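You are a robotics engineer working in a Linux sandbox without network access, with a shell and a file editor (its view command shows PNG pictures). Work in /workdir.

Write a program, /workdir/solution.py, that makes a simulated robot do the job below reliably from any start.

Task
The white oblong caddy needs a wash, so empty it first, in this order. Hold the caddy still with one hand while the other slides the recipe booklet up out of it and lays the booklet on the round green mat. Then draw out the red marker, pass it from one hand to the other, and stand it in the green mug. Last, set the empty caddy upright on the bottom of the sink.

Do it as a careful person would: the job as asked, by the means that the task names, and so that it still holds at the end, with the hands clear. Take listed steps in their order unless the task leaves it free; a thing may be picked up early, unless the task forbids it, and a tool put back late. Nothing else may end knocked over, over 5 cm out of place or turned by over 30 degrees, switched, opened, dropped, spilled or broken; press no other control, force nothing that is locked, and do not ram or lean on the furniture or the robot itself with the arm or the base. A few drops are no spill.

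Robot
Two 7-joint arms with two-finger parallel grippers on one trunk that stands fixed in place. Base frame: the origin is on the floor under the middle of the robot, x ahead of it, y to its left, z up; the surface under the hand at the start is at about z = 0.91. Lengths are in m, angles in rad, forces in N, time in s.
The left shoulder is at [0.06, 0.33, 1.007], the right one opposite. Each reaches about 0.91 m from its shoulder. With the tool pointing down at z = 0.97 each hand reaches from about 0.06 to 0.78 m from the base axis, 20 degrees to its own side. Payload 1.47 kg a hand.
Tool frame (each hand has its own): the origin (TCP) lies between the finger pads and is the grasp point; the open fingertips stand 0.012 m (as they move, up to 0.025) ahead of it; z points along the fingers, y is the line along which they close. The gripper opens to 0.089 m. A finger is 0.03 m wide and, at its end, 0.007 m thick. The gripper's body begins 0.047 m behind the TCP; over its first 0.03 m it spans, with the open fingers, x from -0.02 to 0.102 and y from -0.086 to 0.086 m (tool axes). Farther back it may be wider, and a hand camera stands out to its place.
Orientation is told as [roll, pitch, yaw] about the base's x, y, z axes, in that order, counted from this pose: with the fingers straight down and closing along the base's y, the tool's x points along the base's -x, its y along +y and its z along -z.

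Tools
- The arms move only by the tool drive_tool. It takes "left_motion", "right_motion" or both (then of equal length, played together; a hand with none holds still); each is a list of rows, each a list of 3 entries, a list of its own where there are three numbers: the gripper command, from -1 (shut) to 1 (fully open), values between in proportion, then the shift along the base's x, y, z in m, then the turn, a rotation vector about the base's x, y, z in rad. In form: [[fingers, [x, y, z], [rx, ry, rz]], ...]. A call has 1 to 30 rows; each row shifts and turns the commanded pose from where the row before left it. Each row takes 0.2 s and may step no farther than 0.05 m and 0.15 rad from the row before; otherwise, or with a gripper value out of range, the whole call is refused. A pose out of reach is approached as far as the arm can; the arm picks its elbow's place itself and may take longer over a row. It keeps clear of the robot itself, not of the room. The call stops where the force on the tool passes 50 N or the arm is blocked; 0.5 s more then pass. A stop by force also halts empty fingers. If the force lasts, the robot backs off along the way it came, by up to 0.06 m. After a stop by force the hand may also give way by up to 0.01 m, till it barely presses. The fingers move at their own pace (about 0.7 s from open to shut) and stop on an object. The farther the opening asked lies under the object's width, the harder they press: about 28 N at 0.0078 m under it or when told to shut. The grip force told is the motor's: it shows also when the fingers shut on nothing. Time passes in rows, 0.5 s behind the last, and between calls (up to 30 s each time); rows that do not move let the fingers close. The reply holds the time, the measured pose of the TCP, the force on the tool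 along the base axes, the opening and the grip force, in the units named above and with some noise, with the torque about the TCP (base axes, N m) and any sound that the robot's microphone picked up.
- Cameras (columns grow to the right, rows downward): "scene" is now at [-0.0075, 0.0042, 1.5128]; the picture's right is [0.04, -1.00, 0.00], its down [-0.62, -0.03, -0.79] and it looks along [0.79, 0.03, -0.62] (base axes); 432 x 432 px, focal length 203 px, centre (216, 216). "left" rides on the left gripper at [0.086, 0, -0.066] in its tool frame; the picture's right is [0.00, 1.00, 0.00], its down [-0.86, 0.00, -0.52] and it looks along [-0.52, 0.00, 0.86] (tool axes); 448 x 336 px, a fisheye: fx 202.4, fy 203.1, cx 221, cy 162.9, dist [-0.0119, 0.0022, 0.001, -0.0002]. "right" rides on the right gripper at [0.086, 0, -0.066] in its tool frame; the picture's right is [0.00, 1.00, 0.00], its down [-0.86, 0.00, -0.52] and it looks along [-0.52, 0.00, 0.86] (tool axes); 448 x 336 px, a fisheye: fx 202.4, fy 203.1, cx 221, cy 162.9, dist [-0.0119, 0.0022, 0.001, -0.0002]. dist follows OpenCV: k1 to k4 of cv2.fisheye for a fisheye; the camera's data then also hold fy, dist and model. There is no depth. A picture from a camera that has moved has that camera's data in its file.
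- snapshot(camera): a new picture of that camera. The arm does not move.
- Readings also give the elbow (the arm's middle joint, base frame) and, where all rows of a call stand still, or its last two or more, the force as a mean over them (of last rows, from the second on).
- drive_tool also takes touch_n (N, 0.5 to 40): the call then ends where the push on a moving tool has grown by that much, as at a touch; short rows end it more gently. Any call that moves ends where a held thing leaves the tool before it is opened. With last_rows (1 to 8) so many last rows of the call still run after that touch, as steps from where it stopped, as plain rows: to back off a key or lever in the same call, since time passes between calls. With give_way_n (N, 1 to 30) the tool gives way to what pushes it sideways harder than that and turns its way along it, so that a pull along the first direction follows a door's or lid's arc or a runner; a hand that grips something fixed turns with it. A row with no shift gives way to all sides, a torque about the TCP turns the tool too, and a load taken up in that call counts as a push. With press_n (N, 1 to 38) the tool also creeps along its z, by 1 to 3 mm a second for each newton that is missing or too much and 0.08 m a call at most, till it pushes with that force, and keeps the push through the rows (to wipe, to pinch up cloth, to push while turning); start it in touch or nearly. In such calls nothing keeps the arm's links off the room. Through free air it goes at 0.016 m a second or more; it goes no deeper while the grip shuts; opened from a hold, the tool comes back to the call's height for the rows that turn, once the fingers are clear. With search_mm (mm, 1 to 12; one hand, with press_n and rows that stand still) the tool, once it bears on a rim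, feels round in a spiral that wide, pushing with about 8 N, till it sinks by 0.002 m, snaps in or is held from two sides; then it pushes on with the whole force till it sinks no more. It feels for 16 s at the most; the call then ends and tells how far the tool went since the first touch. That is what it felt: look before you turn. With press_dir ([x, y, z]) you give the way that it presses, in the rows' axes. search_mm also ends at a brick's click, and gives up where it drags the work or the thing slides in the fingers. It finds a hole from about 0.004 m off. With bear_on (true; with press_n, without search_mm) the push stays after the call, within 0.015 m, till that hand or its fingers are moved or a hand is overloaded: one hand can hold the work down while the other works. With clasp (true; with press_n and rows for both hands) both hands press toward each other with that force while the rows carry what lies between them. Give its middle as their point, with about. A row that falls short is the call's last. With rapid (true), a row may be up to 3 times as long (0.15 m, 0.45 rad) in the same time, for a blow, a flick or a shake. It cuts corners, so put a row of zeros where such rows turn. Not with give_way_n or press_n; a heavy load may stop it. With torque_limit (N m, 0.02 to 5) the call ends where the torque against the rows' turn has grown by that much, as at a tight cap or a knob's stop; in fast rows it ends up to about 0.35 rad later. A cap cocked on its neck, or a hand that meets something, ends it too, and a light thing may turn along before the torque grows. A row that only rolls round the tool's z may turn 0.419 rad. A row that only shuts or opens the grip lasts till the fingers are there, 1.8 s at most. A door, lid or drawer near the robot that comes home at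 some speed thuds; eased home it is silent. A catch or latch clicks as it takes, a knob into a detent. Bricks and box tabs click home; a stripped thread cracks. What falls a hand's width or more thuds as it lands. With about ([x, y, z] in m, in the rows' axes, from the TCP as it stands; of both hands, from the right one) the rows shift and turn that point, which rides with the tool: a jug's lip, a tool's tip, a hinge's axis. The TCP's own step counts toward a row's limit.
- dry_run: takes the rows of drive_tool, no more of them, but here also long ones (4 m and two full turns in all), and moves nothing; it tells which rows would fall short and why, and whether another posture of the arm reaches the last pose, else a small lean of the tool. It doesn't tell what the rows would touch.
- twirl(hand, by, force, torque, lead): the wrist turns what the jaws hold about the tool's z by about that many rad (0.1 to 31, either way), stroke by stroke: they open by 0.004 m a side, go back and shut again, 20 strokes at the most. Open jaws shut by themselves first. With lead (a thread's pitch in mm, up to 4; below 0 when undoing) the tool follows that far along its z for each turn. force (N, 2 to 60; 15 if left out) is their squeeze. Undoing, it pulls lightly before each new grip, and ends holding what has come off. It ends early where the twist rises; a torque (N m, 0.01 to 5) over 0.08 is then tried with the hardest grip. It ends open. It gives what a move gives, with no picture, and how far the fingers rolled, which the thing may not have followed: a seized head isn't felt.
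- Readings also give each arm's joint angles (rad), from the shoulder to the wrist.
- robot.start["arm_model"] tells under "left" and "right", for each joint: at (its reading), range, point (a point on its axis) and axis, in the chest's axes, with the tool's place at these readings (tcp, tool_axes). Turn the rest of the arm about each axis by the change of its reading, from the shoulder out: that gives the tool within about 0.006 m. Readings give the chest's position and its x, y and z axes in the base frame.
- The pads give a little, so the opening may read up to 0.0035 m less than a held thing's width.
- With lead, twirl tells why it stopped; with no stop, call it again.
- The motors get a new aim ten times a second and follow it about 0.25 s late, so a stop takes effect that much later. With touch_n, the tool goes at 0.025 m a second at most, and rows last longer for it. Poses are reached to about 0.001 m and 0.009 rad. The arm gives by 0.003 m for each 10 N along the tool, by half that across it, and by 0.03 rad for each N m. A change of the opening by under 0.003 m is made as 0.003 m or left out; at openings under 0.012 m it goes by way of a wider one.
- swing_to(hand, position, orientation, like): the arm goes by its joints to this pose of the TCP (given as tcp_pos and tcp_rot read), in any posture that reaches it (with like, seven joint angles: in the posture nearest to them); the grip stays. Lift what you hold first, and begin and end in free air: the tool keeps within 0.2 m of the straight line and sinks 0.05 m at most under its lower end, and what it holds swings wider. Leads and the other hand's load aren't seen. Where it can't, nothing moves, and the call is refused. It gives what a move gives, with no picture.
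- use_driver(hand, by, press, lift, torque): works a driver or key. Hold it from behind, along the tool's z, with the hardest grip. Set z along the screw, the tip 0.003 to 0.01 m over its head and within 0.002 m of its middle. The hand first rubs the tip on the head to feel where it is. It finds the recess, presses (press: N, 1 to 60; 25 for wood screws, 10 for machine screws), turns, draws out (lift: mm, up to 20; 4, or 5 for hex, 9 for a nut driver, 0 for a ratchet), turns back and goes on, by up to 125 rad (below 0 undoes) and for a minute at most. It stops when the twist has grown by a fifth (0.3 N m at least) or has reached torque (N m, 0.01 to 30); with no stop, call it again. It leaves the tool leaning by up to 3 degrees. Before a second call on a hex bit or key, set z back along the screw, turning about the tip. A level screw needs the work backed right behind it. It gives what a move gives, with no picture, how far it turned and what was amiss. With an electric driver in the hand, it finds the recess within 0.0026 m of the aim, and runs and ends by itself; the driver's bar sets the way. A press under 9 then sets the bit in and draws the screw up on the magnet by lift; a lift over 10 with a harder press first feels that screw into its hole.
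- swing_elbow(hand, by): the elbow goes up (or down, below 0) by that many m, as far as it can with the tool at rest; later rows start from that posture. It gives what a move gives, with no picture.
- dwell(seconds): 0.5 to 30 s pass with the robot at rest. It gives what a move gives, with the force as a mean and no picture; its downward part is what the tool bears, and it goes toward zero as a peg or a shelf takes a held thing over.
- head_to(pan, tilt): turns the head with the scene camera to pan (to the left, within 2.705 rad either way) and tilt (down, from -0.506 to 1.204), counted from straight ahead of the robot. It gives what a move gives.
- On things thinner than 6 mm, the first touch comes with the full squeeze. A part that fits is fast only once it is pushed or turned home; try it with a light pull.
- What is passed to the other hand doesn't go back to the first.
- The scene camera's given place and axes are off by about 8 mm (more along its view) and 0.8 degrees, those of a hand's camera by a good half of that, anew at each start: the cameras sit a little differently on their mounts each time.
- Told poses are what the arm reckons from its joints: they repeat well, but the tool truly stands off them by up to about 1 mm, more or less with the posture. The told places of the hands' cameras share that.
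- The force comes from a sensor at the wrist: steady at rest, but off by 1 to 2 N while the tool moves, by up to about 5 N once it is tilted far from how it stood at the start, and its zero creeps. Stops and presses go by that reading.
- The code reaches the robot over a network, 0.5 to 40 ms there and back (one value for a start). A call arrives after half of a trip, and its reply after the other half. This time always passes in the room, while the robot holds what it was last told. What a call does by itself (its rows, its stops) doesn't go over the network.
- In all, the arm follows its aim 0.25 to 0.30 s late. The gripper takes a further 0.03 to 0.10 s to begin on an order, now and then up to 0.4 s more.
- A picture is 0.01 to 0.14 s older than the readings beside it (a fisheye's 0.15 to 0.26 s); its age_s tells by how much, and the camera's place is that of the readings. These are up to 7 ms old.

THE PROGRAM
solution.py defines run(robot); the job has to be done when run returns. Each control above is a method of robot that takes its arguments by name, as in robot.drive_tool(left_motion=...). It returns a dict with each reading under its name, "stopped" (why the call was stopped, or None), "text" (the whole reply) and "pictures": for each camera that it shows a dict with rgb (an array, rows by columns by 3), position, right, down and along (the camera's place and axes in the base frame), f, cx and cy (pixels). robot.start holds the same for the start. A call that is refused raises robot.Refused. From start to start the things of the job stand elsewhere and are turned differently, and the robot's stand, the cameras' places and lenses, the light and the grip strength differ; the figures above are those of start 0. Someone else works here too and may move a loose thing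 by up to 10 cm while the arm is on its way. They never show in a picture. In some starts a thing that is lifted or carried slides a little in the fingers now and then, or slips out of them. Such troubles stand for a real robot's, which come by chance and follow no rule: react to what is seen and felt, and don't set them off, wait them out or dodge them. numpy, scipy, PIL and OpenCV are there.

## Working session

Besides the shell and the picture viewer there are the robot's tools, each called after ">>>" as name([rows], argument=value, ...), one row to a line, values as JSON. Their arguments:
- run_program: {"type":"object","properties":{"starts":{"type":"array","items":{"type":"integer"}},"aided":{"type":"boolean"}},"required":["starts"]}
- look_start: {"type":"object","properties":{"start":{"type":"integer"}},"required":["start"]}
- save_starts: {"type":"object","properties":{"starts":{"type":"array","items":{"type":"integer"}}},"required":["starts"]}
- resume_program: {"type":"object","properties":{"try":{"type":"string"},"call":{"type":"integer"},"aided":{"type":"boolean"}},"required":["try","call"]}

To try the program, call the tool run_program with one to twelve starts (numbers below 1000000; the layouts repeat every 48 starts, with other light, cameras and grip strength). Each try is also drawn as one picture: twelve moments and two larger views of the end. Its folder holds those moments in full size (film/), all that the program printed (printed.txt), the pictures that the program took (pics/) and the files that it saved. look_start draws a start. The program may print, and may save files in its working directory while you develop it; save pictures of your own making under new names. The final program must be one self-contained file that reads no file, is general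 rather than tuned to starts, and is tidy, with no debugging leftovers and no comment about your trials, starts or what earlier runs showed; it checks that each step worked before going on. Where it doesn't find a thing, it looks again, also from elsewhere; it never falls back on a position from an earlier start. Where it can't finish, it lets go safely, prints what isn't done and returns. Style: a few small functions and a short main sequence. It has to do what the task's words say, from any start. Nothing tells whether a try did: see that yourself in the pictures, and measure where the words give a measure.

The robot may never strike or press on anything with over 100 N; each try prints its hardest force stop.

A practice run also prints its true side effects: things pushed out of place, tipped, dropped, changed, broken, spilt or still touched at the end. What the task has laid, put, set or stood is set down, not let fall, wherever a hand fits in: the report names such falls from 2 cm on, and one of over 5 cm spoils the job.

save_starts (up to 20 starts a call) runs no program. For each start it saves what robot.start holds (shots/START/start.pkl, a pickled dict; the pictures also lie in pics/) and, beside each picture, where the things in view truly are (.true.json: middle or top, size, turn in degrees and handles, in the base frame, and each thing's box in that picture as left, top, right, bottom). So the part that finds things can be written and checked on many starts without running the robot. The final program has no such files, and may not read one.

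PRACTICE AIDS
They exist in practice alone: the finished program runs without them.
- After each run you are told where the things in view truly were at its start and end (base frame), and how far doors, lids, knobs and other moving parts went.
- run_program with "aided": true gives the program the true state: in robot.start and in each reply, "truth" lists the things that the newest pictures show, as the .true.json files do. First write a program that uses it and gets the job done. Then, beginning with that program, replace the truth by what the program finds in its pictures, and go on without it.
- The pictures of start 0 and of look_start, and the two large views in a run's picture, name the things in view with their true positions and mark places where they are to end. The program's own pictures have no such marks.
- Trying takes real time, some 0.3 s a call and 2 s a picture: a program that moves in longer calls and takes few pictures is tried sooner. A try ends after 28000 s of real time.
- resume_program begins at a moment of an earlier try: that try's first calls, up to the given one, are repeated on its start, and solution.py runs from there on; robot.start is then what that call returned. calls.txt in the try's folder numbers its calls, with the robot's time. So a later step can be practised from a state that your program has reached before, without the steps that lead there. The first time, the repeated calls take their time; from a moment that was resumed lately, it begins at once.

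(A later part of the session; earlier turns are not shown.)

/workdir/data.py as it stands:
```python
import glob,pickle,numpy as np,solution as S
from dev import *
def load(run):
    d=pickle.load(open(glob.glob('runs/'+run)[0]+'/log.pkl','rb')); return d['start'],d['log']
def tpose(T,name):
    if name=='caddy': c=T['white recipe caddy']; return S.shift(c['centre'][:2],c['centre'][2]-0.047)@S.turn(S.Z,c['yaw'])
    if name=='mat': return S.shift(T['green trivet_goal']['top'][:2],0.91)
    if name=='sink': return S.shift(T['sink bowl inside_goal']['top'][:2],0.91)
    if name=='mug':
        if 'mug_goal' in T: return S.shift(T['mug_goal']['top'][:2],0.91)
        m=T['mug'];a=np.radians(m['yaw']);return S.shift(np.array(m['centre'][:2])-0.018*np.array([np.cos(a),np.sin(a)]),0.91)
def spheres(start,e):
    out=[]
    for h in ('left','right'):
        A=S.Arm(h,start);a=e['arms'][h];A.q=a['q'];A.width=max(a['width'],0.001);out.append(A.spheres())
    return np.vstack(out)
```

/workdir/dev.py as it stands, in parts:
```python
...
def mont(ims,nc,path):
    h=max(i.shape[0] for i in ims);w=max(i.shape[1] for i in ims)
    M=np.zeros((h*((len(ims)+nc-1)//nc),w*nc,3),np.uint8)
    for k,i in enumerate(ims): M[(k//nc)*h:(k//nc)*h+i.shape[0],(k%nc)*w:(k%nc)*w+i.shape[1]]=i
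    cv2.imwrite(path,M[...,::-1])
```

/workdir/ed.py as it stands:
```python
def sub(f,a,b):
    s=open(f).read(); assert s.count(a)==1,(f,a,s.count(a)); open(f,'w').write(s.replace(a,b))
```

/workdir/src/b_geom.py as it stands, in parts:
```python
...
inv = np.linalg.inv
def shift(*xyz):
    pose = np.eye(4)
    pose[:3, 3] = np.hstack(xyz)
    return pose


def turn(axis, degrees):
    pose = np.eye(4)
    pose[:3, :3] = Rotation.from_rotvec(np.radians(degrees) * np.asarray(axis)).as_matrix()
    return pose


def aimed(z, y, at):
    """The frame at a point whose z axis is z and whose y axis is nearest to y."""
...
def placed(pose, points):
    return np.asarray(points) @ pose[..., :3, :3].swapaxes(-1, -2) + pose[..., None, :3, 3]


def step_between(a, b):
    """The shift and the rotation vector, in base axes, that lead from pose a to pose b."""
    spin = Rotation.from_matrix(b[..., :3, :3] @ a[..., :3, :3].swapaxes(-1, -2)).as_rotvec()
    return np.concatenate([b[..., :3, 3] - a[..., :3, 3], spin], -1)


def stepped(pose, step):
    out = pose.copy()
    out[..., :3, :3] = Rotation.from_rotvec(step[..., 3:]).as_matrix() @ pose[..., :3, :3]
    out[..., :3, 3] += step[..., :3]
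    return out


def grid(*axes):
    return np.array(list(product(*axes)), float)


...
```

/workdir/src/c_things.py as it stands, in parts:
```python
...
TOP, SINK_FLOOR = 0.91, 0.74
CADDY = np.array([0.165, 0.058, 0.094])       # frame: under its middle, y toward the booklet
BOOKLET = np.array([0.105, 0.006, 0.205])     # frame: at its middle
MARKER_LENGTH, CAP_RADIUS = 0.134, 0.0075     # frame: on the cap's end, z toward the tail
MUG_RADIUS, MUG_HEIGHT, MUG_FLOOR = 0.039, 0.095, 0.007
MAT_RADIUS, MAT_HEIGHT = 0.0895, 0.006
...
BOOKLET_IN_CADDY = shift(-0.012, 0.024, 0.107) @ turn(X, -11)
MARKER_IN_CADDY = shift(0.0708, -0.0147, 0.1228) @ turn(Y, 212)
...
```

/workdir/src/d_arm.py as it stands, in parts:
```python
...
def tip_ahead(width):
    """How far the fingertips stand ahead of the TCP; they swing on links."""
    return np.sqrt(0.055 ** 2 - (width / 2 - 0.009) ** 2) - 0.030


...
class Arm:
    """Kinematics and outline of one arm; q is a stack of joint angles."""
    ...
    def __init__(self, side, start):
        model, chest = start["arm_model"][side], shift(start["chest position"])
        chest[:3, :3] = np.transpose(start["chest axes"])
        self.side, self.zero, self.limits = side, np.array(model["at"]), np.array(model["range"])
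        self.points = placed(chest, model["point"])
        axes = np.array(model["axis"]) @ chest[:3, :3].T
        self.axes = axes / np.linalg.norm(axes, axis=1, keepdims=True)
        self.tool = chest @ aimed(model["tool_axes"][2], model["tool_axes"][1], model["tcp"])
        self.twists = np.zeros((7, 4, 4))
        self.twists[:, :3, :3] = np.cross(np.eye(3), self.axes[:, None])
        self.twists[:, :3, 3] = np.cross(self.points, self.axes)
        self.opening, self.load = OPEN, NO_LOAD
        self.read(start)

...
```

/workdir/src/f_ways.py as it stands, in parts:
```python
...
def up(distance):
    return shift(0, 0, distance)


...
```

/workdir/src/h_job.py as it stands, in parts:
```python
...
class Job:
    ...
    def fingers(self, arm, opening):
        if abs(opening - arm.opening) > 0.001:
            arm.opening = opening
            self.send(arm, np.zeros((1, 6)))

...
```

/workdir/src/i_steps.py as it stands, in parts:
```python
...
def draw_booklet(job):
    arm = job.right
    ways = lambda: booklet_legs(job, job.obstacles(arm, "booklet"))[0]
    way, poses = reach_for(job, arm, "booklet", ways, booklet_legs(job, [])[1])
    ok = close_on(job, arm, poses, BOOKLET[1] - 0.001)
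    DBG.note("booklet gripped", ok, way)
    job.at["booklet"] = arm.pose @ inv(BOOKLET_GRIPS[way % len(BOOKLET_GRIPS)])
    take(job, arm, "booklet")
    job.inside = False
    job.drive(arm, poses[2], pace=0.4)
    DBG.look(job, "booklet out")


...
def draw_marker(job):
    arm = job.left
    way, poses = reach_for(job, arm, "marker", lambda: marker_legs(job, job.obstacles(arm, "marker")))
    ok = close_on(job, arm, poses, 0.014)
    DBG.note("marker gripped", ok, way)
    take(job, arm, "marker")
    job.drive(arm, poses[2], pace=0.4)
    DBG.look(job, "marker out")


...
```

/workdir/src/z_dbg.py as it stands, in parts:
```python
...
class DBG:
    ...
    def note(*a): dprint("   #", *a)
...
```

View /workdir/v/a.png

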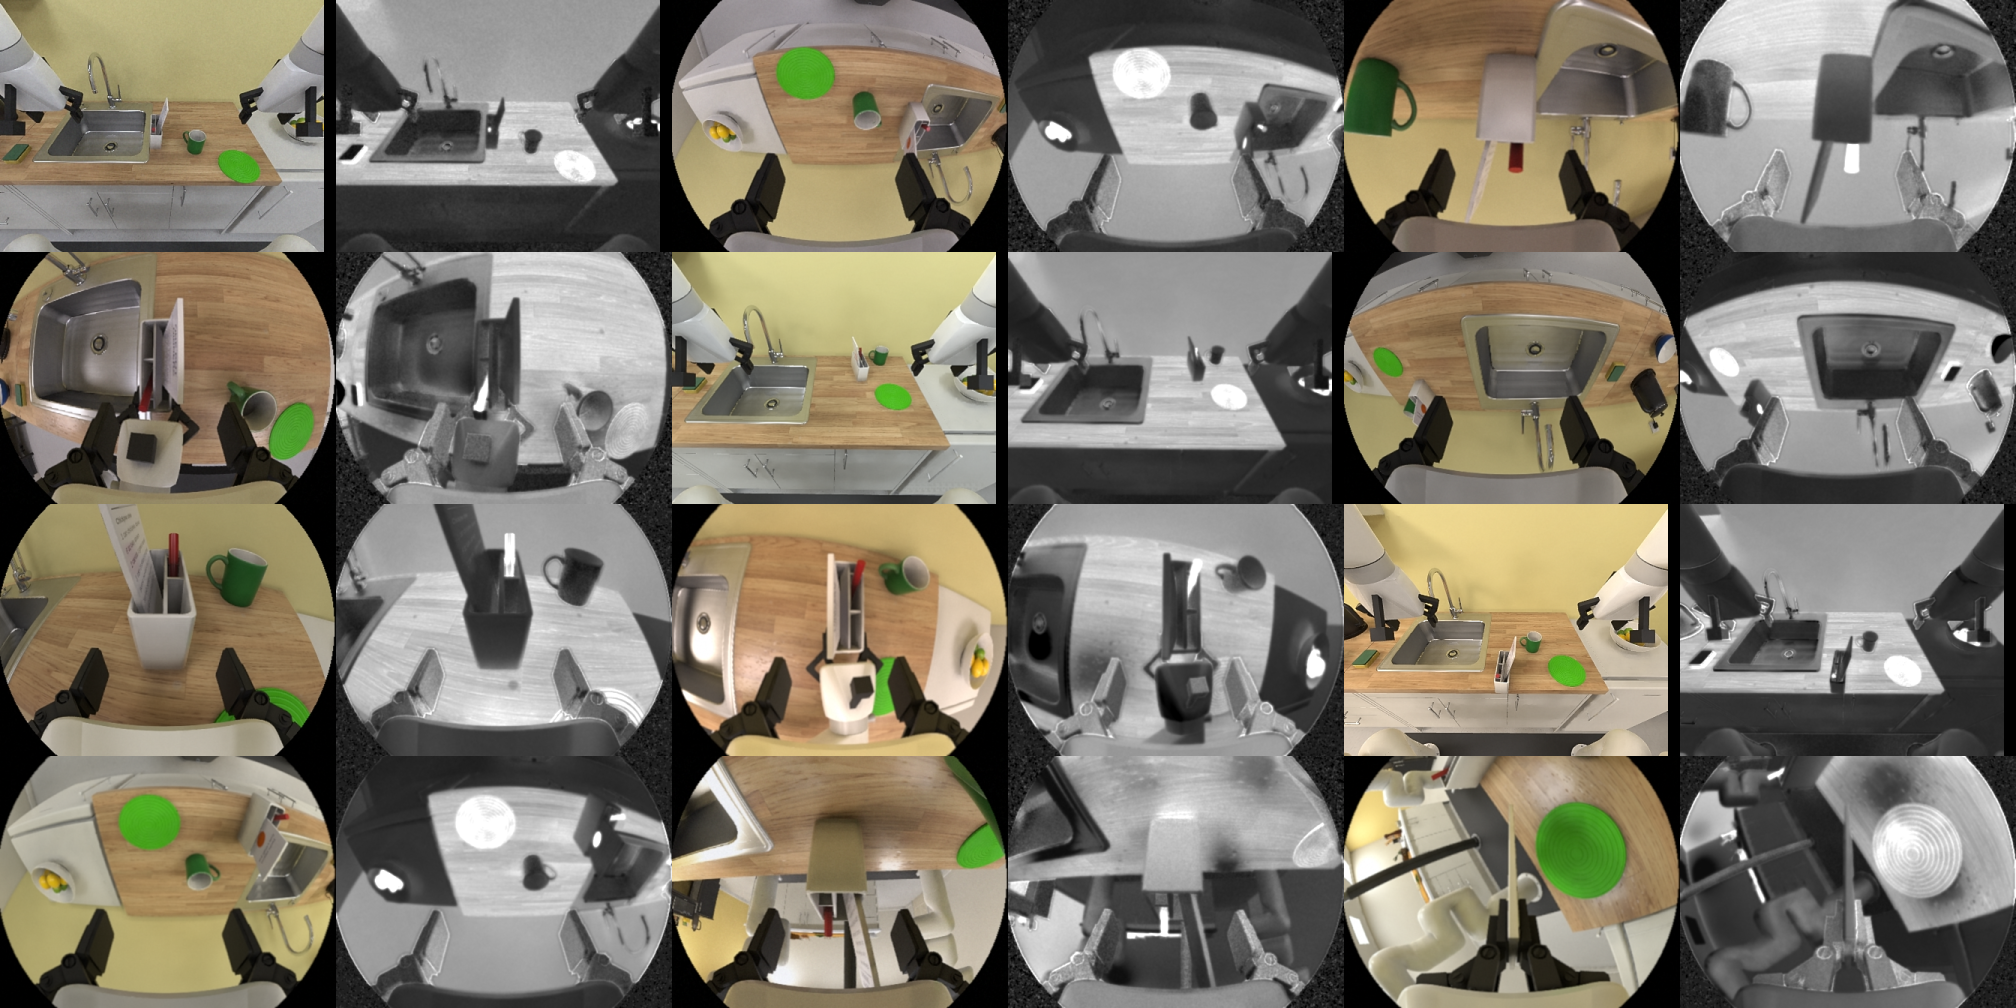

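View /workdir/v/b.png

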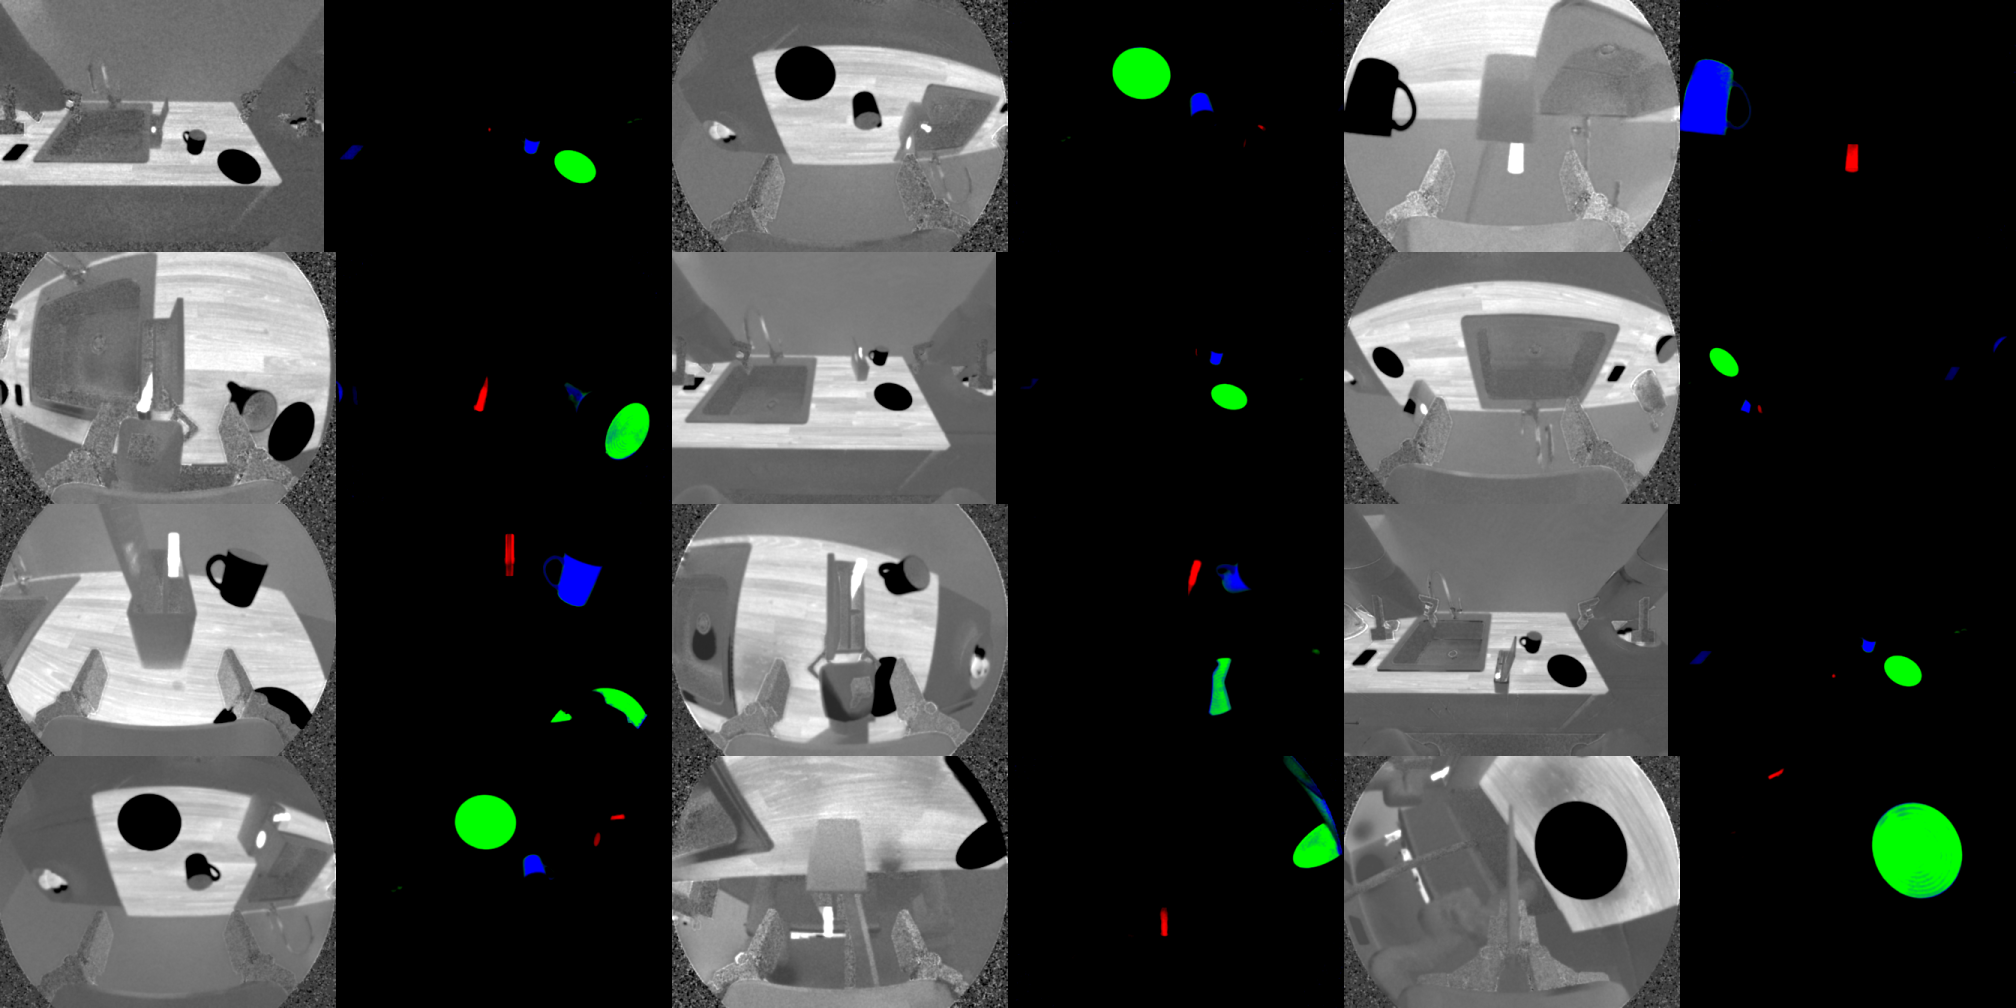

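```bash
cd /workdir; cat > src/g_see.py <<'E'
# ---------------------------------------------------------------- seeing

WOOD = np.array([172.0, 140.0, 100.0])        # the counter's colour in white light


def ramp(value, zero, one):
    return np.clip((value - zero) / (one - zero), 0, 1)


def colour_maps(rgb):
    """How much each pixel of a white-balanced picture has of each colour, from 0 to 1."""
    r, g, b = np.log(cv2.GaussianBlur(np.float32(rgb), (0, 0), 0.6) + 8).transpose(2, 0, 1)
    green, lime = ramp(g - r, -0.05, 0.4), ramp(g - b, 0.9, 1.2)
    bare = ramp(r - g, 0.2, 0.04)
    return {"bare": bare, "black": ramp(np.exp(np.maximum(r, g)), 110, 45), "light": (r + g + b) / 6,
            "pale": ramp(0.5 * (r - b) + 1.3 * np.maximum(r - g, 0), 0.55, 0.1) * (1 - green),
            "red": ramp(r - g, 0.3, 0.9) * ramp(g - b, 0.55, 0.35),
            "lime": green * ramp(cv2.GaussianBlur(g, (0, 0), 1), 4.3, 4.6), "green": green * (1 - lime)}


def prism(colour, pose, outline, height):
    """A convex shape as short pieces of its edges: both ends, and the normals of the two faces there."""
    low = np.column_stack([outline, np.zeros(len(outline))])
    after, top = np.roll(low, -1, 0), height * Z
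    sides = np.cross(after - low, Z)
    pieces = []
    for a, b, side, next_side in zip(low, after, sides, np.roll(sides, -1, 0)):
        for start, end, other in ((a, b, -Z), (b, b + top, next_side), (b + top, a + top, Z)):
            marks = np.linspace(start, end, int(np.linalg.norm(end - start) / 0.016) + 2)
            pieces += [[*placed(pose, ends), pose[:3, :3] @ side, pose[:3, :3] @ other] for ends in zip(marks, marks[1:])]
    return colour, np.array(pieces)


def cuboid(colour, pose, size):
    return prism(colour, pose, np.array([[1, 1], [-1, 1], [-1, -1], [1, -1]]) * size[:2] / 2, size[2])


def cylinder(colour, pose, radius, height, sides=24):
    angles = np.arange(sides) * 2 * np.pi / sides
    return prism(colour, pose, radius * np.column_stack([np.cos(angles), np.sin(angles)]), height)


class View:
    """One picture, ready for shapes to be matched against it."""

    def __init__(self, picture):
        self.picture, self.slopes = picture, {}
        self.pose = aimed(picture["along"], picture["down"], picture["position"])
        self.size = picture["rgb"].shape[1::-1]

    def pixels(self, local):
        """Where points given in the camera's frame appear."""
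        p, across = self.picture, np.hypot(local[..., 0], local[..., 1]) + 1e-9
        angle = np.arctan2(across, local[..., 2])
        if "dist" in p:
            radius = angle * np.polyval([*p["dist"][::-1], 1], angle ** 2)
        else:
            radius = np.tan(np.minimum(angle, 1.5))
        return local[..., :2] * (radius / across)[..., None] * [p["f"], p.get("fy", p["f"])] + [p["cx"], p["cy"]]

    def sample(self, image, pixels):
        """An image's values at the pixels, and zero outside it."""
        spots = np.resize(np.float32(pixels), (len(pixels) // 1000 + 1, 1000, 2))
        return cv2.remap(image, spots, None, cv2.INTER_LINEAR).reshape(len(spots) * 1000, -1)[:len(pixels)]

    def tint(self):
        """The camera's colour cast, told by the wood that fills most of the counter."""
        counter = grid(np.arange(0.4, 0.8, 0.01), np.arange(-0.45, 0.1, 0.01), [TOP])
        seen = self.sample(self.picture["rgb"], self.pixels(placed(inv(self.pose), counter)))
        return np.median(seen[(seen[:, 0] > seen[:, 1]) & (seen[:, 1] > 40)], 0) / WOOD

    def prepare(self, tint, robot):
        """Sort the colours, and note how far one sees before the robot's balls or the lens's rim."""
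        p = self.picture
        self.maps = colour_maps(p["rgb"] / tint)
        x, y = np.meshgrid(*[(np.arange(1.5, n, 4) - c) / p["f"] for n, c in zip(self.size, (p["cx"], p["cy"]))])
        radius = np.hypot(x, y) + 1e-9
        angle = radius if "dist" in p else np.arctan(radius)
        rays = np.dstack([np.sin(angle) * x / radius, np.sin(angle) * y / radius, np.cos(angle)])
        centres = placed(inv(self.pose), robot[:, :3])
        range_ = np.linalg.norm(centres, axis=1)
        hit = rays @ centres.T > np.sqrt(np.maximum(range_ ** 2 - (robot[:, 3] + 0.002) ** 2, 0))
        depth = np.where(hit & (range_ > robot[:, 3] + 0.015), range_, 9).min(2) * (angle < 1.06)
        self.depth = cv2.resize(np.float32(depth), self.size, interpolation=cv2.INTER_NEAREST)
        return self

    def slope(self, colour, blur):
        """The gradient of a colour map, scaled so that a full step peaks at 1, and the depth seen."""
        if (colour, blur) not in self.slopes:
            free = self.depth > 0
            layers = [cv2.GaussianBlur(np.float32(d * free), (0, 0), blur) * 2.5 * np.hypot(blur, 1.2)
                      for name in (colour, "light") for d in np.gradient(self.maps[name])]
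            self.slopes[colour, blur] = np.float32(np.dstack(layers))
        return self.slopes[colour, blur]

    def match(self, shape, poses, blur):
        """For each pose, the length of the shape's outline (pixels) that is seen, and that is borne out."""
        local, seen, borne = inv(self.pose) @ poses, np.zeros(len(poses)), np.zeros(len(poses))
        eyes = -(local[:, None, :3, 3] @ local[:, :3, :3])[:, 0]
        blur = round(np.clip(blur * self.picture["f"] / np.linalg.norm(eyes[0]), 1.2, 14), 1)
        for colour, pieces in shape:
            faces = [eyes @ pieces[:, k].T > np.sum(pieces[:, 0] * pieces[:, k], 1) for k in (2, 3)]
            pose, piece = np.nonzero(faces[0] != faces[1])
            ends = placed(local[pose], pieces[piece, :2])
            a, b = self.pixels(ends).swapaxes(0, 1)
            free = self.sample(self.depth, (a + b) / 2)[:, 0] > np.linalg.norm(ends[:, 0], axis=1)
            inward = (b - a) * np.where(faces[0][pose, piece], 1, -1)[:, None] * [-1, 1] * free[:, None]
            step = (self.sample(self.slope(colour, blur), (a + b) / 2).reshape(-1, 2, 2) * inward[:, None]).sum(2)
            seen += np.bincount(pose, np.linalg.norm(inward, axis=1), len(poses))
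            borne += np.bincount(pose, step[:, 0] + LAM * (colour == "pale") * abs(step[:, 1]), len(poses))
        return seen, borne
LAM = 0.5


def fit(views, shape, poses, freedom, blurs, rng):
    """The pose, near one of those given, at which the shape matches the views best, and how well.

    freedom tells how far a pose may shift and turn along its own axes for each metre of blur.
    """
    def rate(poses, blur):
        seen, borne = np.sum([view.match(shape, poses, blur) for view in views], 0)
        return borne - 0.12 * seen, seen, borne
    order = np.argsort(-rate(poses, blurs[0])[0])[:400]
    cells = np.round(placed(poses[order], [[0.05, 0, 0], [0, 0, 0.1]]).reshape(-1, 6) / 0.05)
    poses = poses[order[np.sort(np.unique(cells, axis=0, return_index=True)[1])]]
    for level, blur in enumerate(blurs):
        poses = poses[:max(2, 12 >> level)]
        for spread in (1, 0.6, 0.35):
            steps = rng.normal(0, 0.6 * spread * blur, (len(poses), 40, 6)) * freedom
            steps[:, 0] = 0
            tries = np.repeat(poses, 40, 0) @ stepped(np.tile(np.eye(4), (40 * len(poses), 1, 1)), steps.reshape(-1, 6))
            scores = rate(tries, blur)[0].reshape(-1, 40)
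            best = (scores.argmax(1) + 40 * np.arange(len(poses)))[np.argsort(-scores.max(1))]
            poses = tries[best]
    _, seen, borne = rate(poses[:1], 0.004)
    return poses[0], borne[0] / (seen[0] + 1), seen[0]


HERE = np.eye(4)
SHAPES = {
    "sink": [cuboid("bare", shift(0.0325, 0, 0), np.array([0.515, 0.536, 0.003]))],
    "mat": [cylinder("lime", HERE, MAT_RADIUS, MAT_HEIGHT, 40)],
    "mug": [cylinder("green", HERE, MUG_RADIUS, MUG_HEIGHT), cylinder("pale", up(MUG_HEIGHT), MUG_RADIUS - 0.002, 0.001)],
    "caddy": [cuboid("pale", HERE, CADDY)],
    "booklet": [cuboid("pale", up(-BOOKLET[2] / 2), BOOKLET)],
    "marker": [cylinder("red", HERE, CAP_RADIUS - 0.0005, MARKER_LENGTH, 8)],
}
CONTENTS = {"booklet": cuboid("pale", BOOKLET_IN_CADDY @ up(-0.012), BOOKLET - [0, 0, 0.0905]),
            "marker": cylinder("red", MARKER_IN_CADDY, CAP_RADIUS, 0.035, 8)}
FLAT, SWIVEL = np.array([1, 1, 0, 0, 0, 0]), np.array([1, 1, 0, 0, 0, 14])


def spots(x, y, z, yaws=(0,)):
    places = grid(x, y, [z], np.radians(yaws))
    steps = np.column_stack([places[:, :3], np.zeros((len(places), 2)), places[:, 3]])
    return stepped(np.tile(HERE, (len(steps), 1, 1)), steps)
E
cat > build.sh <<'E'
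#!/bin/bash
cd /workdir/src
cat a_head.py b_geom.py c_things.py d_arm.py e_plan.py f_ways.py g_see.py ${1:-g_truth.py} h_job.py i_steps.py z_dbg.py > ../solution.py
python3 -m py_compile ../solution.py
E
./build.sh; cat >> data.py <<'E'
def views(st,L,i,cams=('scene','left','right')):
    return [S.View(L[i]['pics'][c]).prepare(S.View(L[0]['pics'][c]).tint(),spheres(st,L[i])) for c in cams]
def err(p,t):
    d=S.step_between(t,p);return '%4.0f %4.0f %4.0f'%(d[0]*1000,d[1]*1000,np.degrees(d[5]))
def draw(v,shape,pose,col=(255,0,255),im=None):
    im=v.picture['rgb'].copy() if im is None else im
    loc=S.inv(v.pose)@pose;eye=S.inv(loc)[:3,3]
    for c,P in shape:
        f=[P[:,k]@eye>(P[:,0]*P[:,k]).sum(1) for k in (2,3)]
        for a,b in v.pixels(S.placed(loc,P[f[0]!=f[1],:2])): cv2.line(im,tuple(np.int32(np.clip(a,-3e3,3e3)*16)),tuple(np.int32(np.clip(b,-3e3,3e3)*16)),col,1,cv2.LINE_AA,4)
    return im
E
cat > t0.py <<'E'
from data import *
import time
rng=np.random.default_rng(0)
for run in sorted(glob.glob('runs/009*')):
    st,L=load(run[5:]);T=L[0]['truth'];t0=time.time();V=views(st,L,0);o=run[9:].ljust(8);ts=[time.time()-t0]
    for n,shape,c,fr in (('sink',S.SHAPES['sink'],S.spots(np.arange(.3,.9,.03),np.arange(0,.7,.03),.91),S.FLAT),
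        ('mat',S.SHAPES['mat'],S.spots(np.arange(.25,1,.02),np.arange(-.5,.2,.02),.91),S.FLAT),
        ('mug',S.SHAPES['mug'],S.spots(np.arange(.25,1,.02),np.arange(-.5,.2,.02),.91),S.FLAT),
        ('caddy',S.SHAPES['caddy']+list(S.CONTENTS.values()),S.spots(np.arange(.25,1,.025),np.arange(-.5,.2,.025),.91,range(0,360,24)),S.SWIVEL)):
        t0=time.time();p,q,s=S.fit(V,shape,c,fr,(0.016,0.008,0.004,0.002),rng);ts.append(time.time()-t0)
        o+=f' | {n[:3]} {err(p,tpose(T,n))} q{q:.2f} {s:4.0f}'
    print(o)
print(np.round(ts,2))
E
export OMP_NUM_THREADS=1 OPENBLAS_NUM_THREADS=1; python3 t0.py
```

```text
start12  | sin   -6    2    0 q0.48 1355 | mat    2    2    0 q0.88  452 | mug   -1    5    0 q0.40  392 | cad   -4    2   -0 q0.36  730
start17  | sin   -6  -10    0 q0.40 1162 | mat   -6   20    0 q0.58  338 | mug    8   -5    0 q0.31  341 | cad    8   -1    1 q0.36  858
start2   | sin   -3    6    0 q0.37 1185 | mat   -8   -4    0 q0.68  453 | mug   15    2    0 q0.48  297 | cad    5    1    1 q0.44 1160
start21  | sin   -4   -7    0 q0.33 1377 | mat   -6   -5    0 q0.70  508 | mug   -8   -1    0 q0.48  503 | cad   -5   -4    1 q0.33 1269
start26  | sin   -5    2    0 q0.38 1337 | mat   -6    2    0 q0.94  521 | mug   -2    4    0 q0.53  574 | cad   -5   -4   -2 q0.31  837
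start3   | sin   -2   -1    0 q0.50 1287 | mat   -2    0    0 q0.89  475 | mug    1   -1    0 q0.47  545 | cad   -1    0    0 q0.47 1267
start30  | sin   -6   -2    0 q0.41 1187 | mat   -6    4    0 q0.79  393 | mug  -15    8    0 q0.31  303 | cad   -8    2    1 q0.28  942
start4   | sin    1    1    0 q0.33 1286 | mat   -2   -3    0 q0.84  404 | mug    1   -0    0 q0.43  525 | cad    3    1    0 q0.44 1226
start5   | sin   -3   -5    0 q0.30 1288 | mat   -4   -2    0 q0.67  548 | mug   -1    1    0 q0.37  500 | cad    2    1    0 q0.41 1224
start6   | sin    1   -3    0 q0.47 1259 | mat    2   -7    0 q1.01  413 | mug   11   -7    0 q0.37  314 | cad    5   -6   -0 q0.48  954
start7   | sin   -8    9    0 q0.37 1251 | mat  -11   -2    0 q0.53  351 | mug  -13   -2    0 q0.31  364 | cad    4    2   -1 q0.29  775
start9   | sin   -9    3    0 q0.44 1253 | mat   -9   -5    0 q0.79  537 | mug   -5    1    0 q0.36  342 | cad   -2    2    1 q0.34  974
[0.11 1.43 0.78 1.08 7.42]
```

```bash
cd /workdir; cat > t1.py <<'E'
from data import *
ims=[];acc=0;n=0
for k in range(48):
    st=pickle.load(open(f'shots/{k}/start.pkl','rb'))
    for h in ('left','right'):
        p=st['pictures'][h];v=S.View(p);A=S.Arm(h,st)
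        if k<3: print(h,np.round(S.inv(A.pose)@v.pose,4)[:3].ravel(),p['f'],p['fy'],p['cx'],p['cy'],A.width)
        if k<2:
            tip=S.tip_ahead(A.width)
            sh=[S.cuboid('black',S.shift(0,s*(A.width/2+0.0035),tip-0.04),np.array([0.03,0.007,0.04])) for s in(1,-1)]
            q=dict(p);q['rgb']=cv2.resize(np.uint8(255*(p['rgb']/255.)**0.6),None,fx=3,fy=3,interpolation=cv2.INTER_CUBIC)
            for a in('f','fy'):q[a]=p[a]*3
            for a in('cx','cy'):q[a]=p[a]*3+1
            ims.append(draw(S.View(q),sh,A.pose)[560:1008,180:1150])
mont(ims,2,'v/a.png')
E
python3 t1.py
```

```text
left [-0.0005 -0.8558 -0.5174  0.0868  1.     -0.0013  0.0012  0.0003 -0.0017 -0.5174  0.8558 -0.0666] 202.4 203.1 221.0 162.9 0.0888
right [-0.0011 -0.8554 -0.5179  0.0868  1.     -0.0022  0.0015 -0.0002 -0.0025 -0.5179  0.8554 -0.0664] 202.4 203.1 221.0 162.9 0.0888
left [ 0.0006 -0.8553 -0.5181  0.0864  1.      0.0006  0.0002 -0.0003  0.0001 -0.5181  0.8553 -0.0664] 202.4 203.1 221.0 162.9 0.0888
right [ 0.0011 -0.8555 -0.5179  0.0863  1.      0.0013 -0.0001 -0.0005  0.0008 -0.5179  0.8555 -0.0666] 202.4 203.1 221.0 162.9 0.0888
left [ 0.0008 -0.8554 -0.518   0.0866  1.      0.001  -0.0001 -0.0002  0.0006 -0.518   0.8554 -0.0663] 202.4 203.1 221.0 162.9 0.0888
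right [ 0.0013 -0.8559 -0.5171  0.0866  1.      0.0016 -0.0001 -0.0003  0.0009 -0.5171  0.8559 -0.0667] 202.4 203.1 221.0 162.9 0.0888
```

View /workdir/v/a.png

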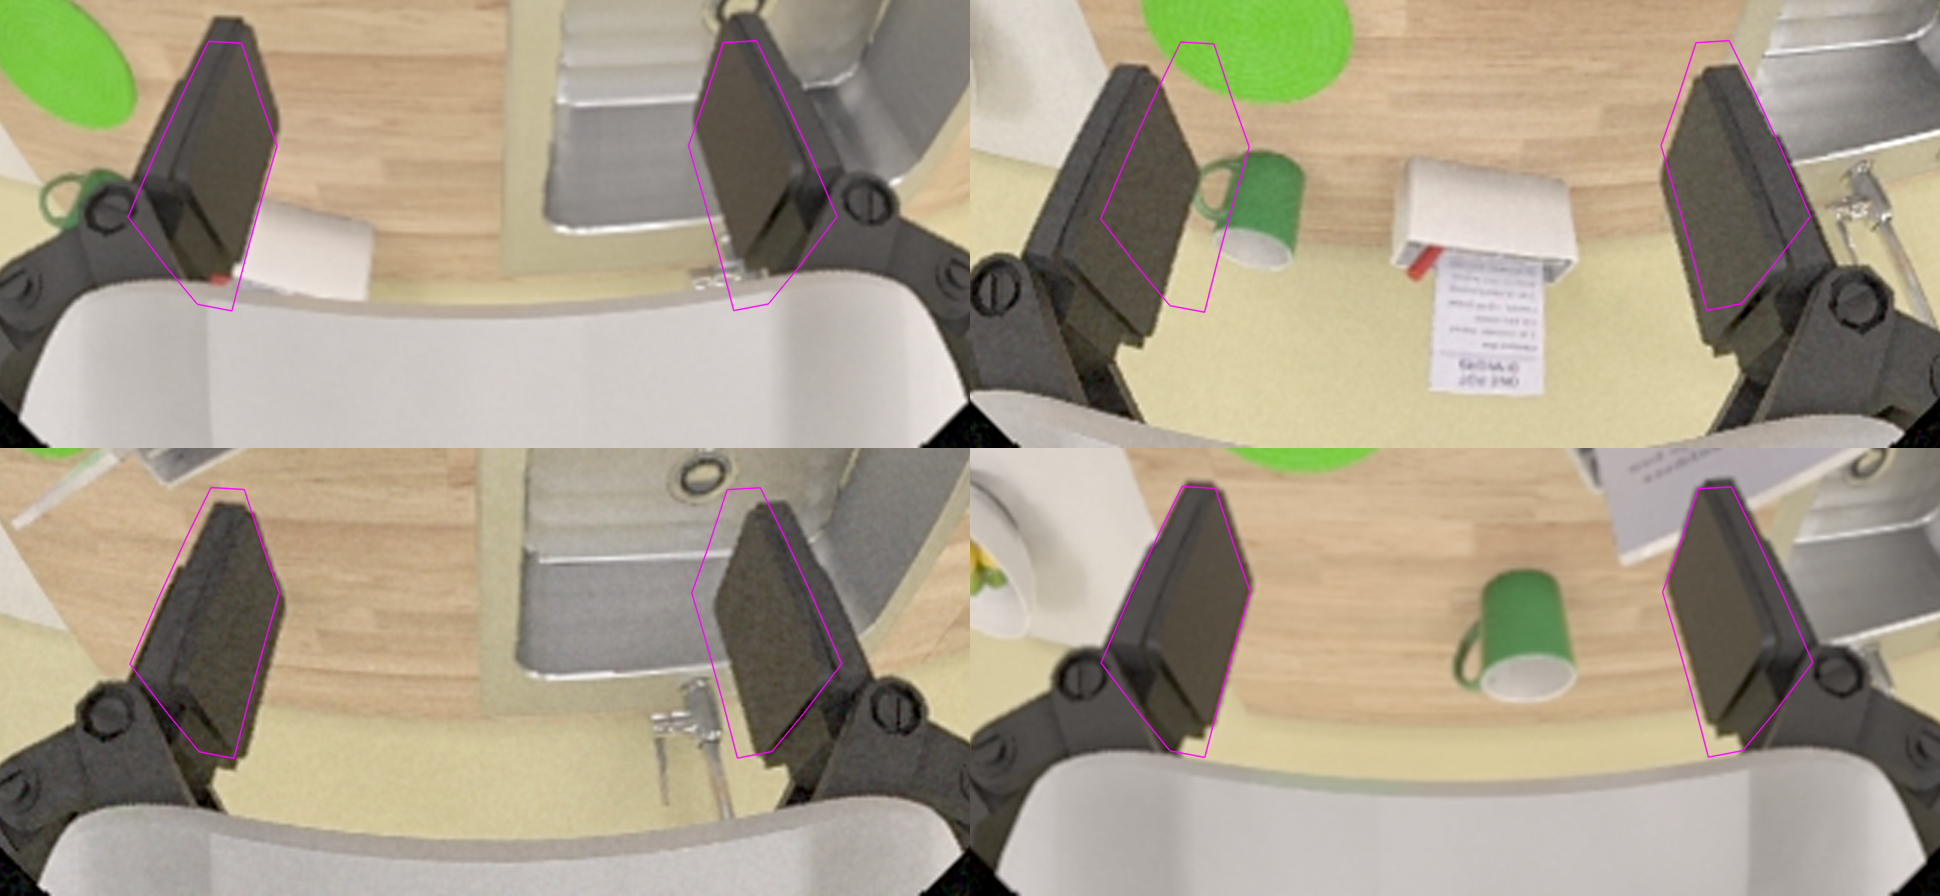

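```bash
cd /workdir; cat >> src/g_see.py <<'E'


def mount_error(view, arm, rng):
    """How a hand's camera sits off its told place, found from where it sees the open fingers."""
    half, tip = arm.width / 2, tip_ahead(arm.width)
    finger = np.array([[half, tip - 0.034], [half + 0.009, tip - 0.034], [half + 0.006, tip], [half, tip]])
    shape = [prism("black", turn(Z, roll) @ aimed(X, Z, (-0.015, 0, 0)), finger, 0.03) for roll in (0, 180)]
    tries = arm.pose @ np.array([shift(p) for p in grid(*[np.linspace(-0.012, 0.012, 7)] * 3)])
    seen, support, _ = fit([view], shape, tries, np.array([1, 1, 1, 0, 0, 0]), (0.003, 0.0015, 0.001, 0.0005), rng)
    DBG.note("mount", arm.side, np.round(placed(inv(arm.pose), [seen[:3, 3]])[0] * 1000, 1), round(support, 2))
    return inv(view.pose) @ arm.pose @ inv(seen) @ view.pose
E
./build.sh; cat > t2.py <<'E'
from data import *
rng=np.random.default_rng(0);out=[];S.DBG.note=lambda *a:out.append(a)
for k in range(48):
    st=pickle.load(open(f'shots/{k}/start.pkl','rb'))
    for h in ('left','right'):
        v=S.View(st['pictures'][h]);v.prepare(v.tint(),np.array([[9,9,9,.1]]));S.mount_error(v,S.Arm(h,st),rng)
d=np.array([o[2] for o in out]);print(d.mean(0),d.std(0),abs(d).max(0),np.sort([o[3] for o in out])[[0,1,2,10,50]])
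for run in sorted(glob.glob('runs/009*')):
    st,L=load(run[5:]);out.clear()
    for h in ('left','right'):
        for p,pose in ((st['pictures'][h],None),(L[0]['pics'][h],L[0]['arms'][h]['pose']),(L[-1]['pics'][h],L[-1]['arms'][h]['pose'])):
            A=S.Arm(h,st);A.pose=A.pose if pose is None else pose
            v=S.View(p);v.prepare(v.tint(),np.array([[9,9,9,.1]]));S.mount_error(v,A,rng)
    print(' '.join(str(o[2]) for o in out))
E
export OMP_NUM_THREADS=1 OPENBLAS_NUM_THREADS=1; python3 t2.py
```

```text
[ 1.3292  0.1042 -2.8354] [3.4179 2.8541 4.6131] [ 8.2  7.8 14. ] [0.63 0.63 0.63 0.64 0.67]
[ 5.6 -3.1  0.2] [ 6.3 -3.1  0.5] [ 6.6 -2.8 -0.2] [ 0.  2. -7.] [-0.2  2.  -7. ] [ 0.1  1.9 -7. ]
[-2.4  0.7  5.9] [-2.7  0.8  6.1] [-3.4  0.9  6.4] [-1.7 -1.8 -1.1] [-1.6 -2.  -0.1] [-1.7 -1.4 -0.3]
[  0.8   6.5 -10.6] [  1.    6.6 -11.3] [  0.6   6.7 -10.4] [ 5.7 -1.6 -5.7] [ 6.  -1.3 -5.8] [ 5.8 -1.1 -6. ]
[ 2.5 -6.4  1. ] [ 3.1 -6.4  0.8] [ 2.3 -6.7  1.3] [ 2.3 -1.7 -1.3] [ 2.5 -1.8 -1.1] [ 2.8 -1.8 -1.8]
[-0.3 -2.3  0.5] [-0.3 -2.8  0.4] [ 0.6 -2.1  0.5] [ 3.7  2.5 -7.6] [ 3.4  2.4 -7.4] [ 3.6  1.7 -7.6]
[ 0.2 -0.5 -3.4] [ 0.3 -0.1 -3.3] [ 0.4  0.8 -3.7] [ 2.2  1.9 -6.1] [ 1.9  2.1 -5.9] [ 2.6  1.6 -6.4]
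[ 5.2 -2.7 -0.4] [ 5.3 -2.7 -1.1] [ 5.1 -3.5  0.6] [ 4.1  2.5 -5.6] [ 4.2  2.7 -6. ] [ 3.6  2.7 -3.6]
[-2.8  0.   3.4] [-2.7 -0.   3.1] [-1.7  0.3  3.3] [-0.4 -4.6 -3.2] [-0.1 -4.7 -3.7] [-0.2 -5.2 -2.9]
[-1.2  1.4 -2.3] [-1.7  1.1 -2.9] [-1.6  1.1 -3.4] [ 3.7  1.3 -2.4] [ 3.1  1.2 -3. ] [ 2.4  1.5 -3.1]
[-0.7  1.6 -1.3] [-1.5  1.8 -1.1] [-1.1  1.4 -1.5] [-2.4 -1.4 -2.1] [-2.5 -1.6 -1.8] [-2.8 -1.7 -1.8]
[ 2.1  1.1 -0.6] [ 2.5  1.2 -1.1] [ 1.1  1.4 -0. ] [ 4.4 -1.5  1.7] [ 4.8 -1.4  1.4] [ 5.  -1.1  2. ]
[ 2.8  0.7 -2.3] [ 2.7  1.1 -3.1] [ 2.   1.5 -5.9] [ 5.  -2.8 -5.9] [ 4.8 -2.9 -6.1] [ 5.2 -3.  -5.8]
```

```bash
cd /workdir; python3 - <<'E'
from ed import sub
sub('src/g_see.py','arm.width / 2, tip_ahead(arm.width)\n','arm.width / 2, tip_ahead(arm.width) - 0.0028\n')
sub('src/g_see.py','(-0.015, 0, 0)), finger, 0.03) for roll in (0, 180)]','(-0.015, 0, 0)), finger, 0.03) for roll in (0, 180)]')
sub('src/g_see.py','prism("black", turn(Z, roll) @','prism("black", shift(0.0013, 0, 0) @ turn(Z, roll) @')
E
./build.sh; cat >> data.py <<'E'
S.DBG.note=lambda *a:None
_c={}
def calib(st,L):
    k=id(L)
    if k not in _c:
        _c.clear();C={'scene':np.eye(4)};rng=np.random.default_rng(0)
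        for h in ('left','right'):
            v=S.View(st['pictures'][h]);v.prepare(S.View(L[0]['pics'][h]).tint(),np.array([[9,9,9,.1]]));C[h]=S.mount_error(v,S.Arm(h,st),rng)
        _c[k]=C
    return _c[k]
def cviews(st,L,i,cams=('scene','left','right'),cal=True):
    out=[]
    for c in cams:
        v=S.View(L[i]['pics'][c])
        if cal: v.pose=v.pose@calib(st,L)[c]
        out.append(v.prepare(S.View(L[0]['pics'][c]).tint(),spheres(st,L[i])))
    return out
def live(L,i):
    T=dict(L[i]['truth']);return T
E
cat > t3.py <<'E'
from data import *
import time,sys
rng=np.random.default_rng(0);R={}
for run in sorted(glob.glob('runs/009*'))[int(sys.argv[1])::2]:
    st,L=load(run[5:]);o=run[9:].ljust(8);seen=set();inside=['booklet','marker']
    for i,e in enumerate(L):
        tag=e['tag']
        if tag=='booklet out':inside=['marker']
        if tag=='marker out':inside=[]
        if not tag.startswith('locate'):continue
        n=tag.split()[1]
        if n in('booklet','marker'):
            if n not in inside: continue
            n='caddy'
        t=tpose(e['truth'],n);h=min(('left','right'),key=lambda h:np.linalg.norm(e['arms'][h]['pose'][:3,3]-t[:3,3])+(e['arms'][h]['width']<0.07 and tag!='locate marker' and n=='caddy'))
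        shape=S.SHAPES[n]+([S.CONTENTS[k] for k in inside] if n=='caddy' else [])
        r=np.arange(-.04,.041,.02);c=t@S.spots(r+.007,r-.006,0,(-25,-5,15) if n=='caddy' else (0,))
        o+=f'|{i:2d}{tag[7:10]}'
        for cams,cal in (((h,),1),(('scene','left','right'),1)):
            p,q,s=S.fit(cviews(st,L,i,cams,cal),shape,c,S.SWIVEL if n=='caddy' else S.FLAT,(0.016,0.008,0.004,0.002),rng)
            d=S.step_between(t,p);o+=' %3.0f/%1.0f'%(np.linalg.norm(d[:2])*1000,abs(np.degrees(d[5])) if n=='caddy' else 0)+(' q%.2f'%q).replace('0.','.')*(len(cams)==1)
    print(o)
E
export OMP_NUM_THREADS=1 OPENBLAS_NUM_THREADS=1; python3 t3.py 0 > f0.txt & python3 t3.py 1 > f1.txt; wait; cat f0.txt f1.txt
```

```text
start12 | 1cad   4/0 q.54   4/0| 2boo   2/0 q.69   1/0| 4mat   2/0 q1.02   2/0| 8cad   4/0 q.82   4/0| 9cad   4/2 q.55   4/0|10mar   1/1 q.58   0/1|15mug   6/0 q.31   6/0|18cad   1/0 q.57   1/0
start2  | 1cad   3/1 q.32   1/0| 2boo   2/0 q.64   1/1| 4mat   3/0 q1.02   2/0| 8mar   4/2 q.71   0/2|13mug   2/0 q.44   2/0|16cad   0/0 q.56   0/1
start26 | 1cad  14/10 q.37   7/1| 2boo   6/0 q.37   6/3| 4mat   2/0 q1.03   2/0| 8mar  53/0 q.39   4/0|13mug   1/0 q.40   1/0|16cad   2/0 q.37   2/1
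start30 | 1cad   5/0 q.50   3/0| 2boo   1/1 q.64   3/1| 4mat   2/0 q1.03   2/0| 8mar   0/1 q.68   0/1|13mug   3/0 q.41   3/0|16cad   1/1 q.72   1/1
start5  | 1cad   2/0 q.54   1/0| 2boo   2/1 q.66   1/1| 4mat   1/0 q1.01   1/0| 8mar   2/0 q.59   2/0|13mug   2/0 q.38   2/0|16cad   2/1 q.49   2/0
start7  | 1cad   3/0 q.62   3/0| 2cad   5/1 q.54   5/1| 3cad   2/0 q.52   1/0| 4boo   2/1 q.67   0/1| 6mat   2/0 q1.03   1/0|10mar   2/1 q.81   2/1|15mug   4/0 q.42   4/0|18cad   0/0 q.74   0/0
start17 | 1cad   1/0 q.51   1/0| 2cad   4/2 q.29   4/2| 3cad   5/0 q.37   2/1| 4boo   2/1 q.66   3/1| 6mat   4/0 q1.03   4/0|10mar   4/0 q.75   2/0|15mug   1/0 q.46   1/0|18cad   1/0 q.79   1/0
start21 | 1cad   2/1 q.51   1/0| 2boo   3/0 q.47   4/1| 4mat   3/0 q.96   3/0| 8mar   3/1 q.77   1/1|13mug   4/0 q.41   4/0|16cad   1/0 q.85   1/0
start3  | 1cad  50/41 q.19   5/2| 2boo   2/1 q.47   4/0| 4mat   1/0 q1.02   1/0| 8mar  24/1 q.53   2/0|13mug   2/0 q.41   2/0|16cad   3/1 q.49   3/1
start4  | 1cad   5/0 q.45   1/1| 2boo   3/2 q.62   4/1| 4mat   4/0 q1.02   4/0| 8mar   1/0 q.55   1/0|13mug   0/0 q.31   6/0|16cad   1/1 q.51   1/0
start6  | 1cad   2/1 q.48   3/0| 2boo  14/18 q.35   1/0| 4mat   2/0 q1.03   1/0| 8mar   2/1 q.66   2/1|13mug   3/0 q.48   3/0|16cad   1/0 q.70   1/0
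start9  | 1cad   2/0 q.46   1/0| 2cad   6/1 q.41   8/2| 3cad   4/0 q.50   4/0| 4boo   2/1 q.49   1/0| 6mat   2/0 q.97   2/0|10mar   2/0 q.58   2/0|15mug   2/0 q.37   5/0|18cad   1/0 q.57   1/0
```

```bash
cd /workdir; cat > t4.py <<'E'
from data import *
import sys
rng=np.random.default_rng(0);ims=[]
for a in sys.argv[1:]:
    r,i,c,inside=a.split(',');st,L=load('009_start'+r);i=int(i);h=dict(l='left',r='right')[c]
    t=tpose(L[i]['truth'],'caddy');shape=S.SHAPES['caddy']+[S.CONTENTS[k] for k in S.CONTENTS if k[0] in inside]
    r=np.arange(-.04,.041,.02);cand=t@S.spots(r+.007,r-.006,0,(-25,-5,15));V=cviews(st,L,i,(h,))
    p,q,s=S.fit(V,shape,cand,S.SWIVEL,(0.016,0.008,0.004,0.002),rng)
    ims+=[draw(V[0],shape,t,(0,255,255),draw(V[0],shape,p)),np.uint8(255*np.dstack([V[0].maps['pale'],V[0].maps['pale'],np.maximum(V[0].maps['pale'],0.7*(V[0].depth<1))]))]
mont(ims,4,'v/a.png')
E
python3 t4.py 26,1,l,bm 26,8,l,m 3,1,l,bm 3,8,l,m 6,2,r,bm 9,2,l,bm
```

```text
(no output)
```

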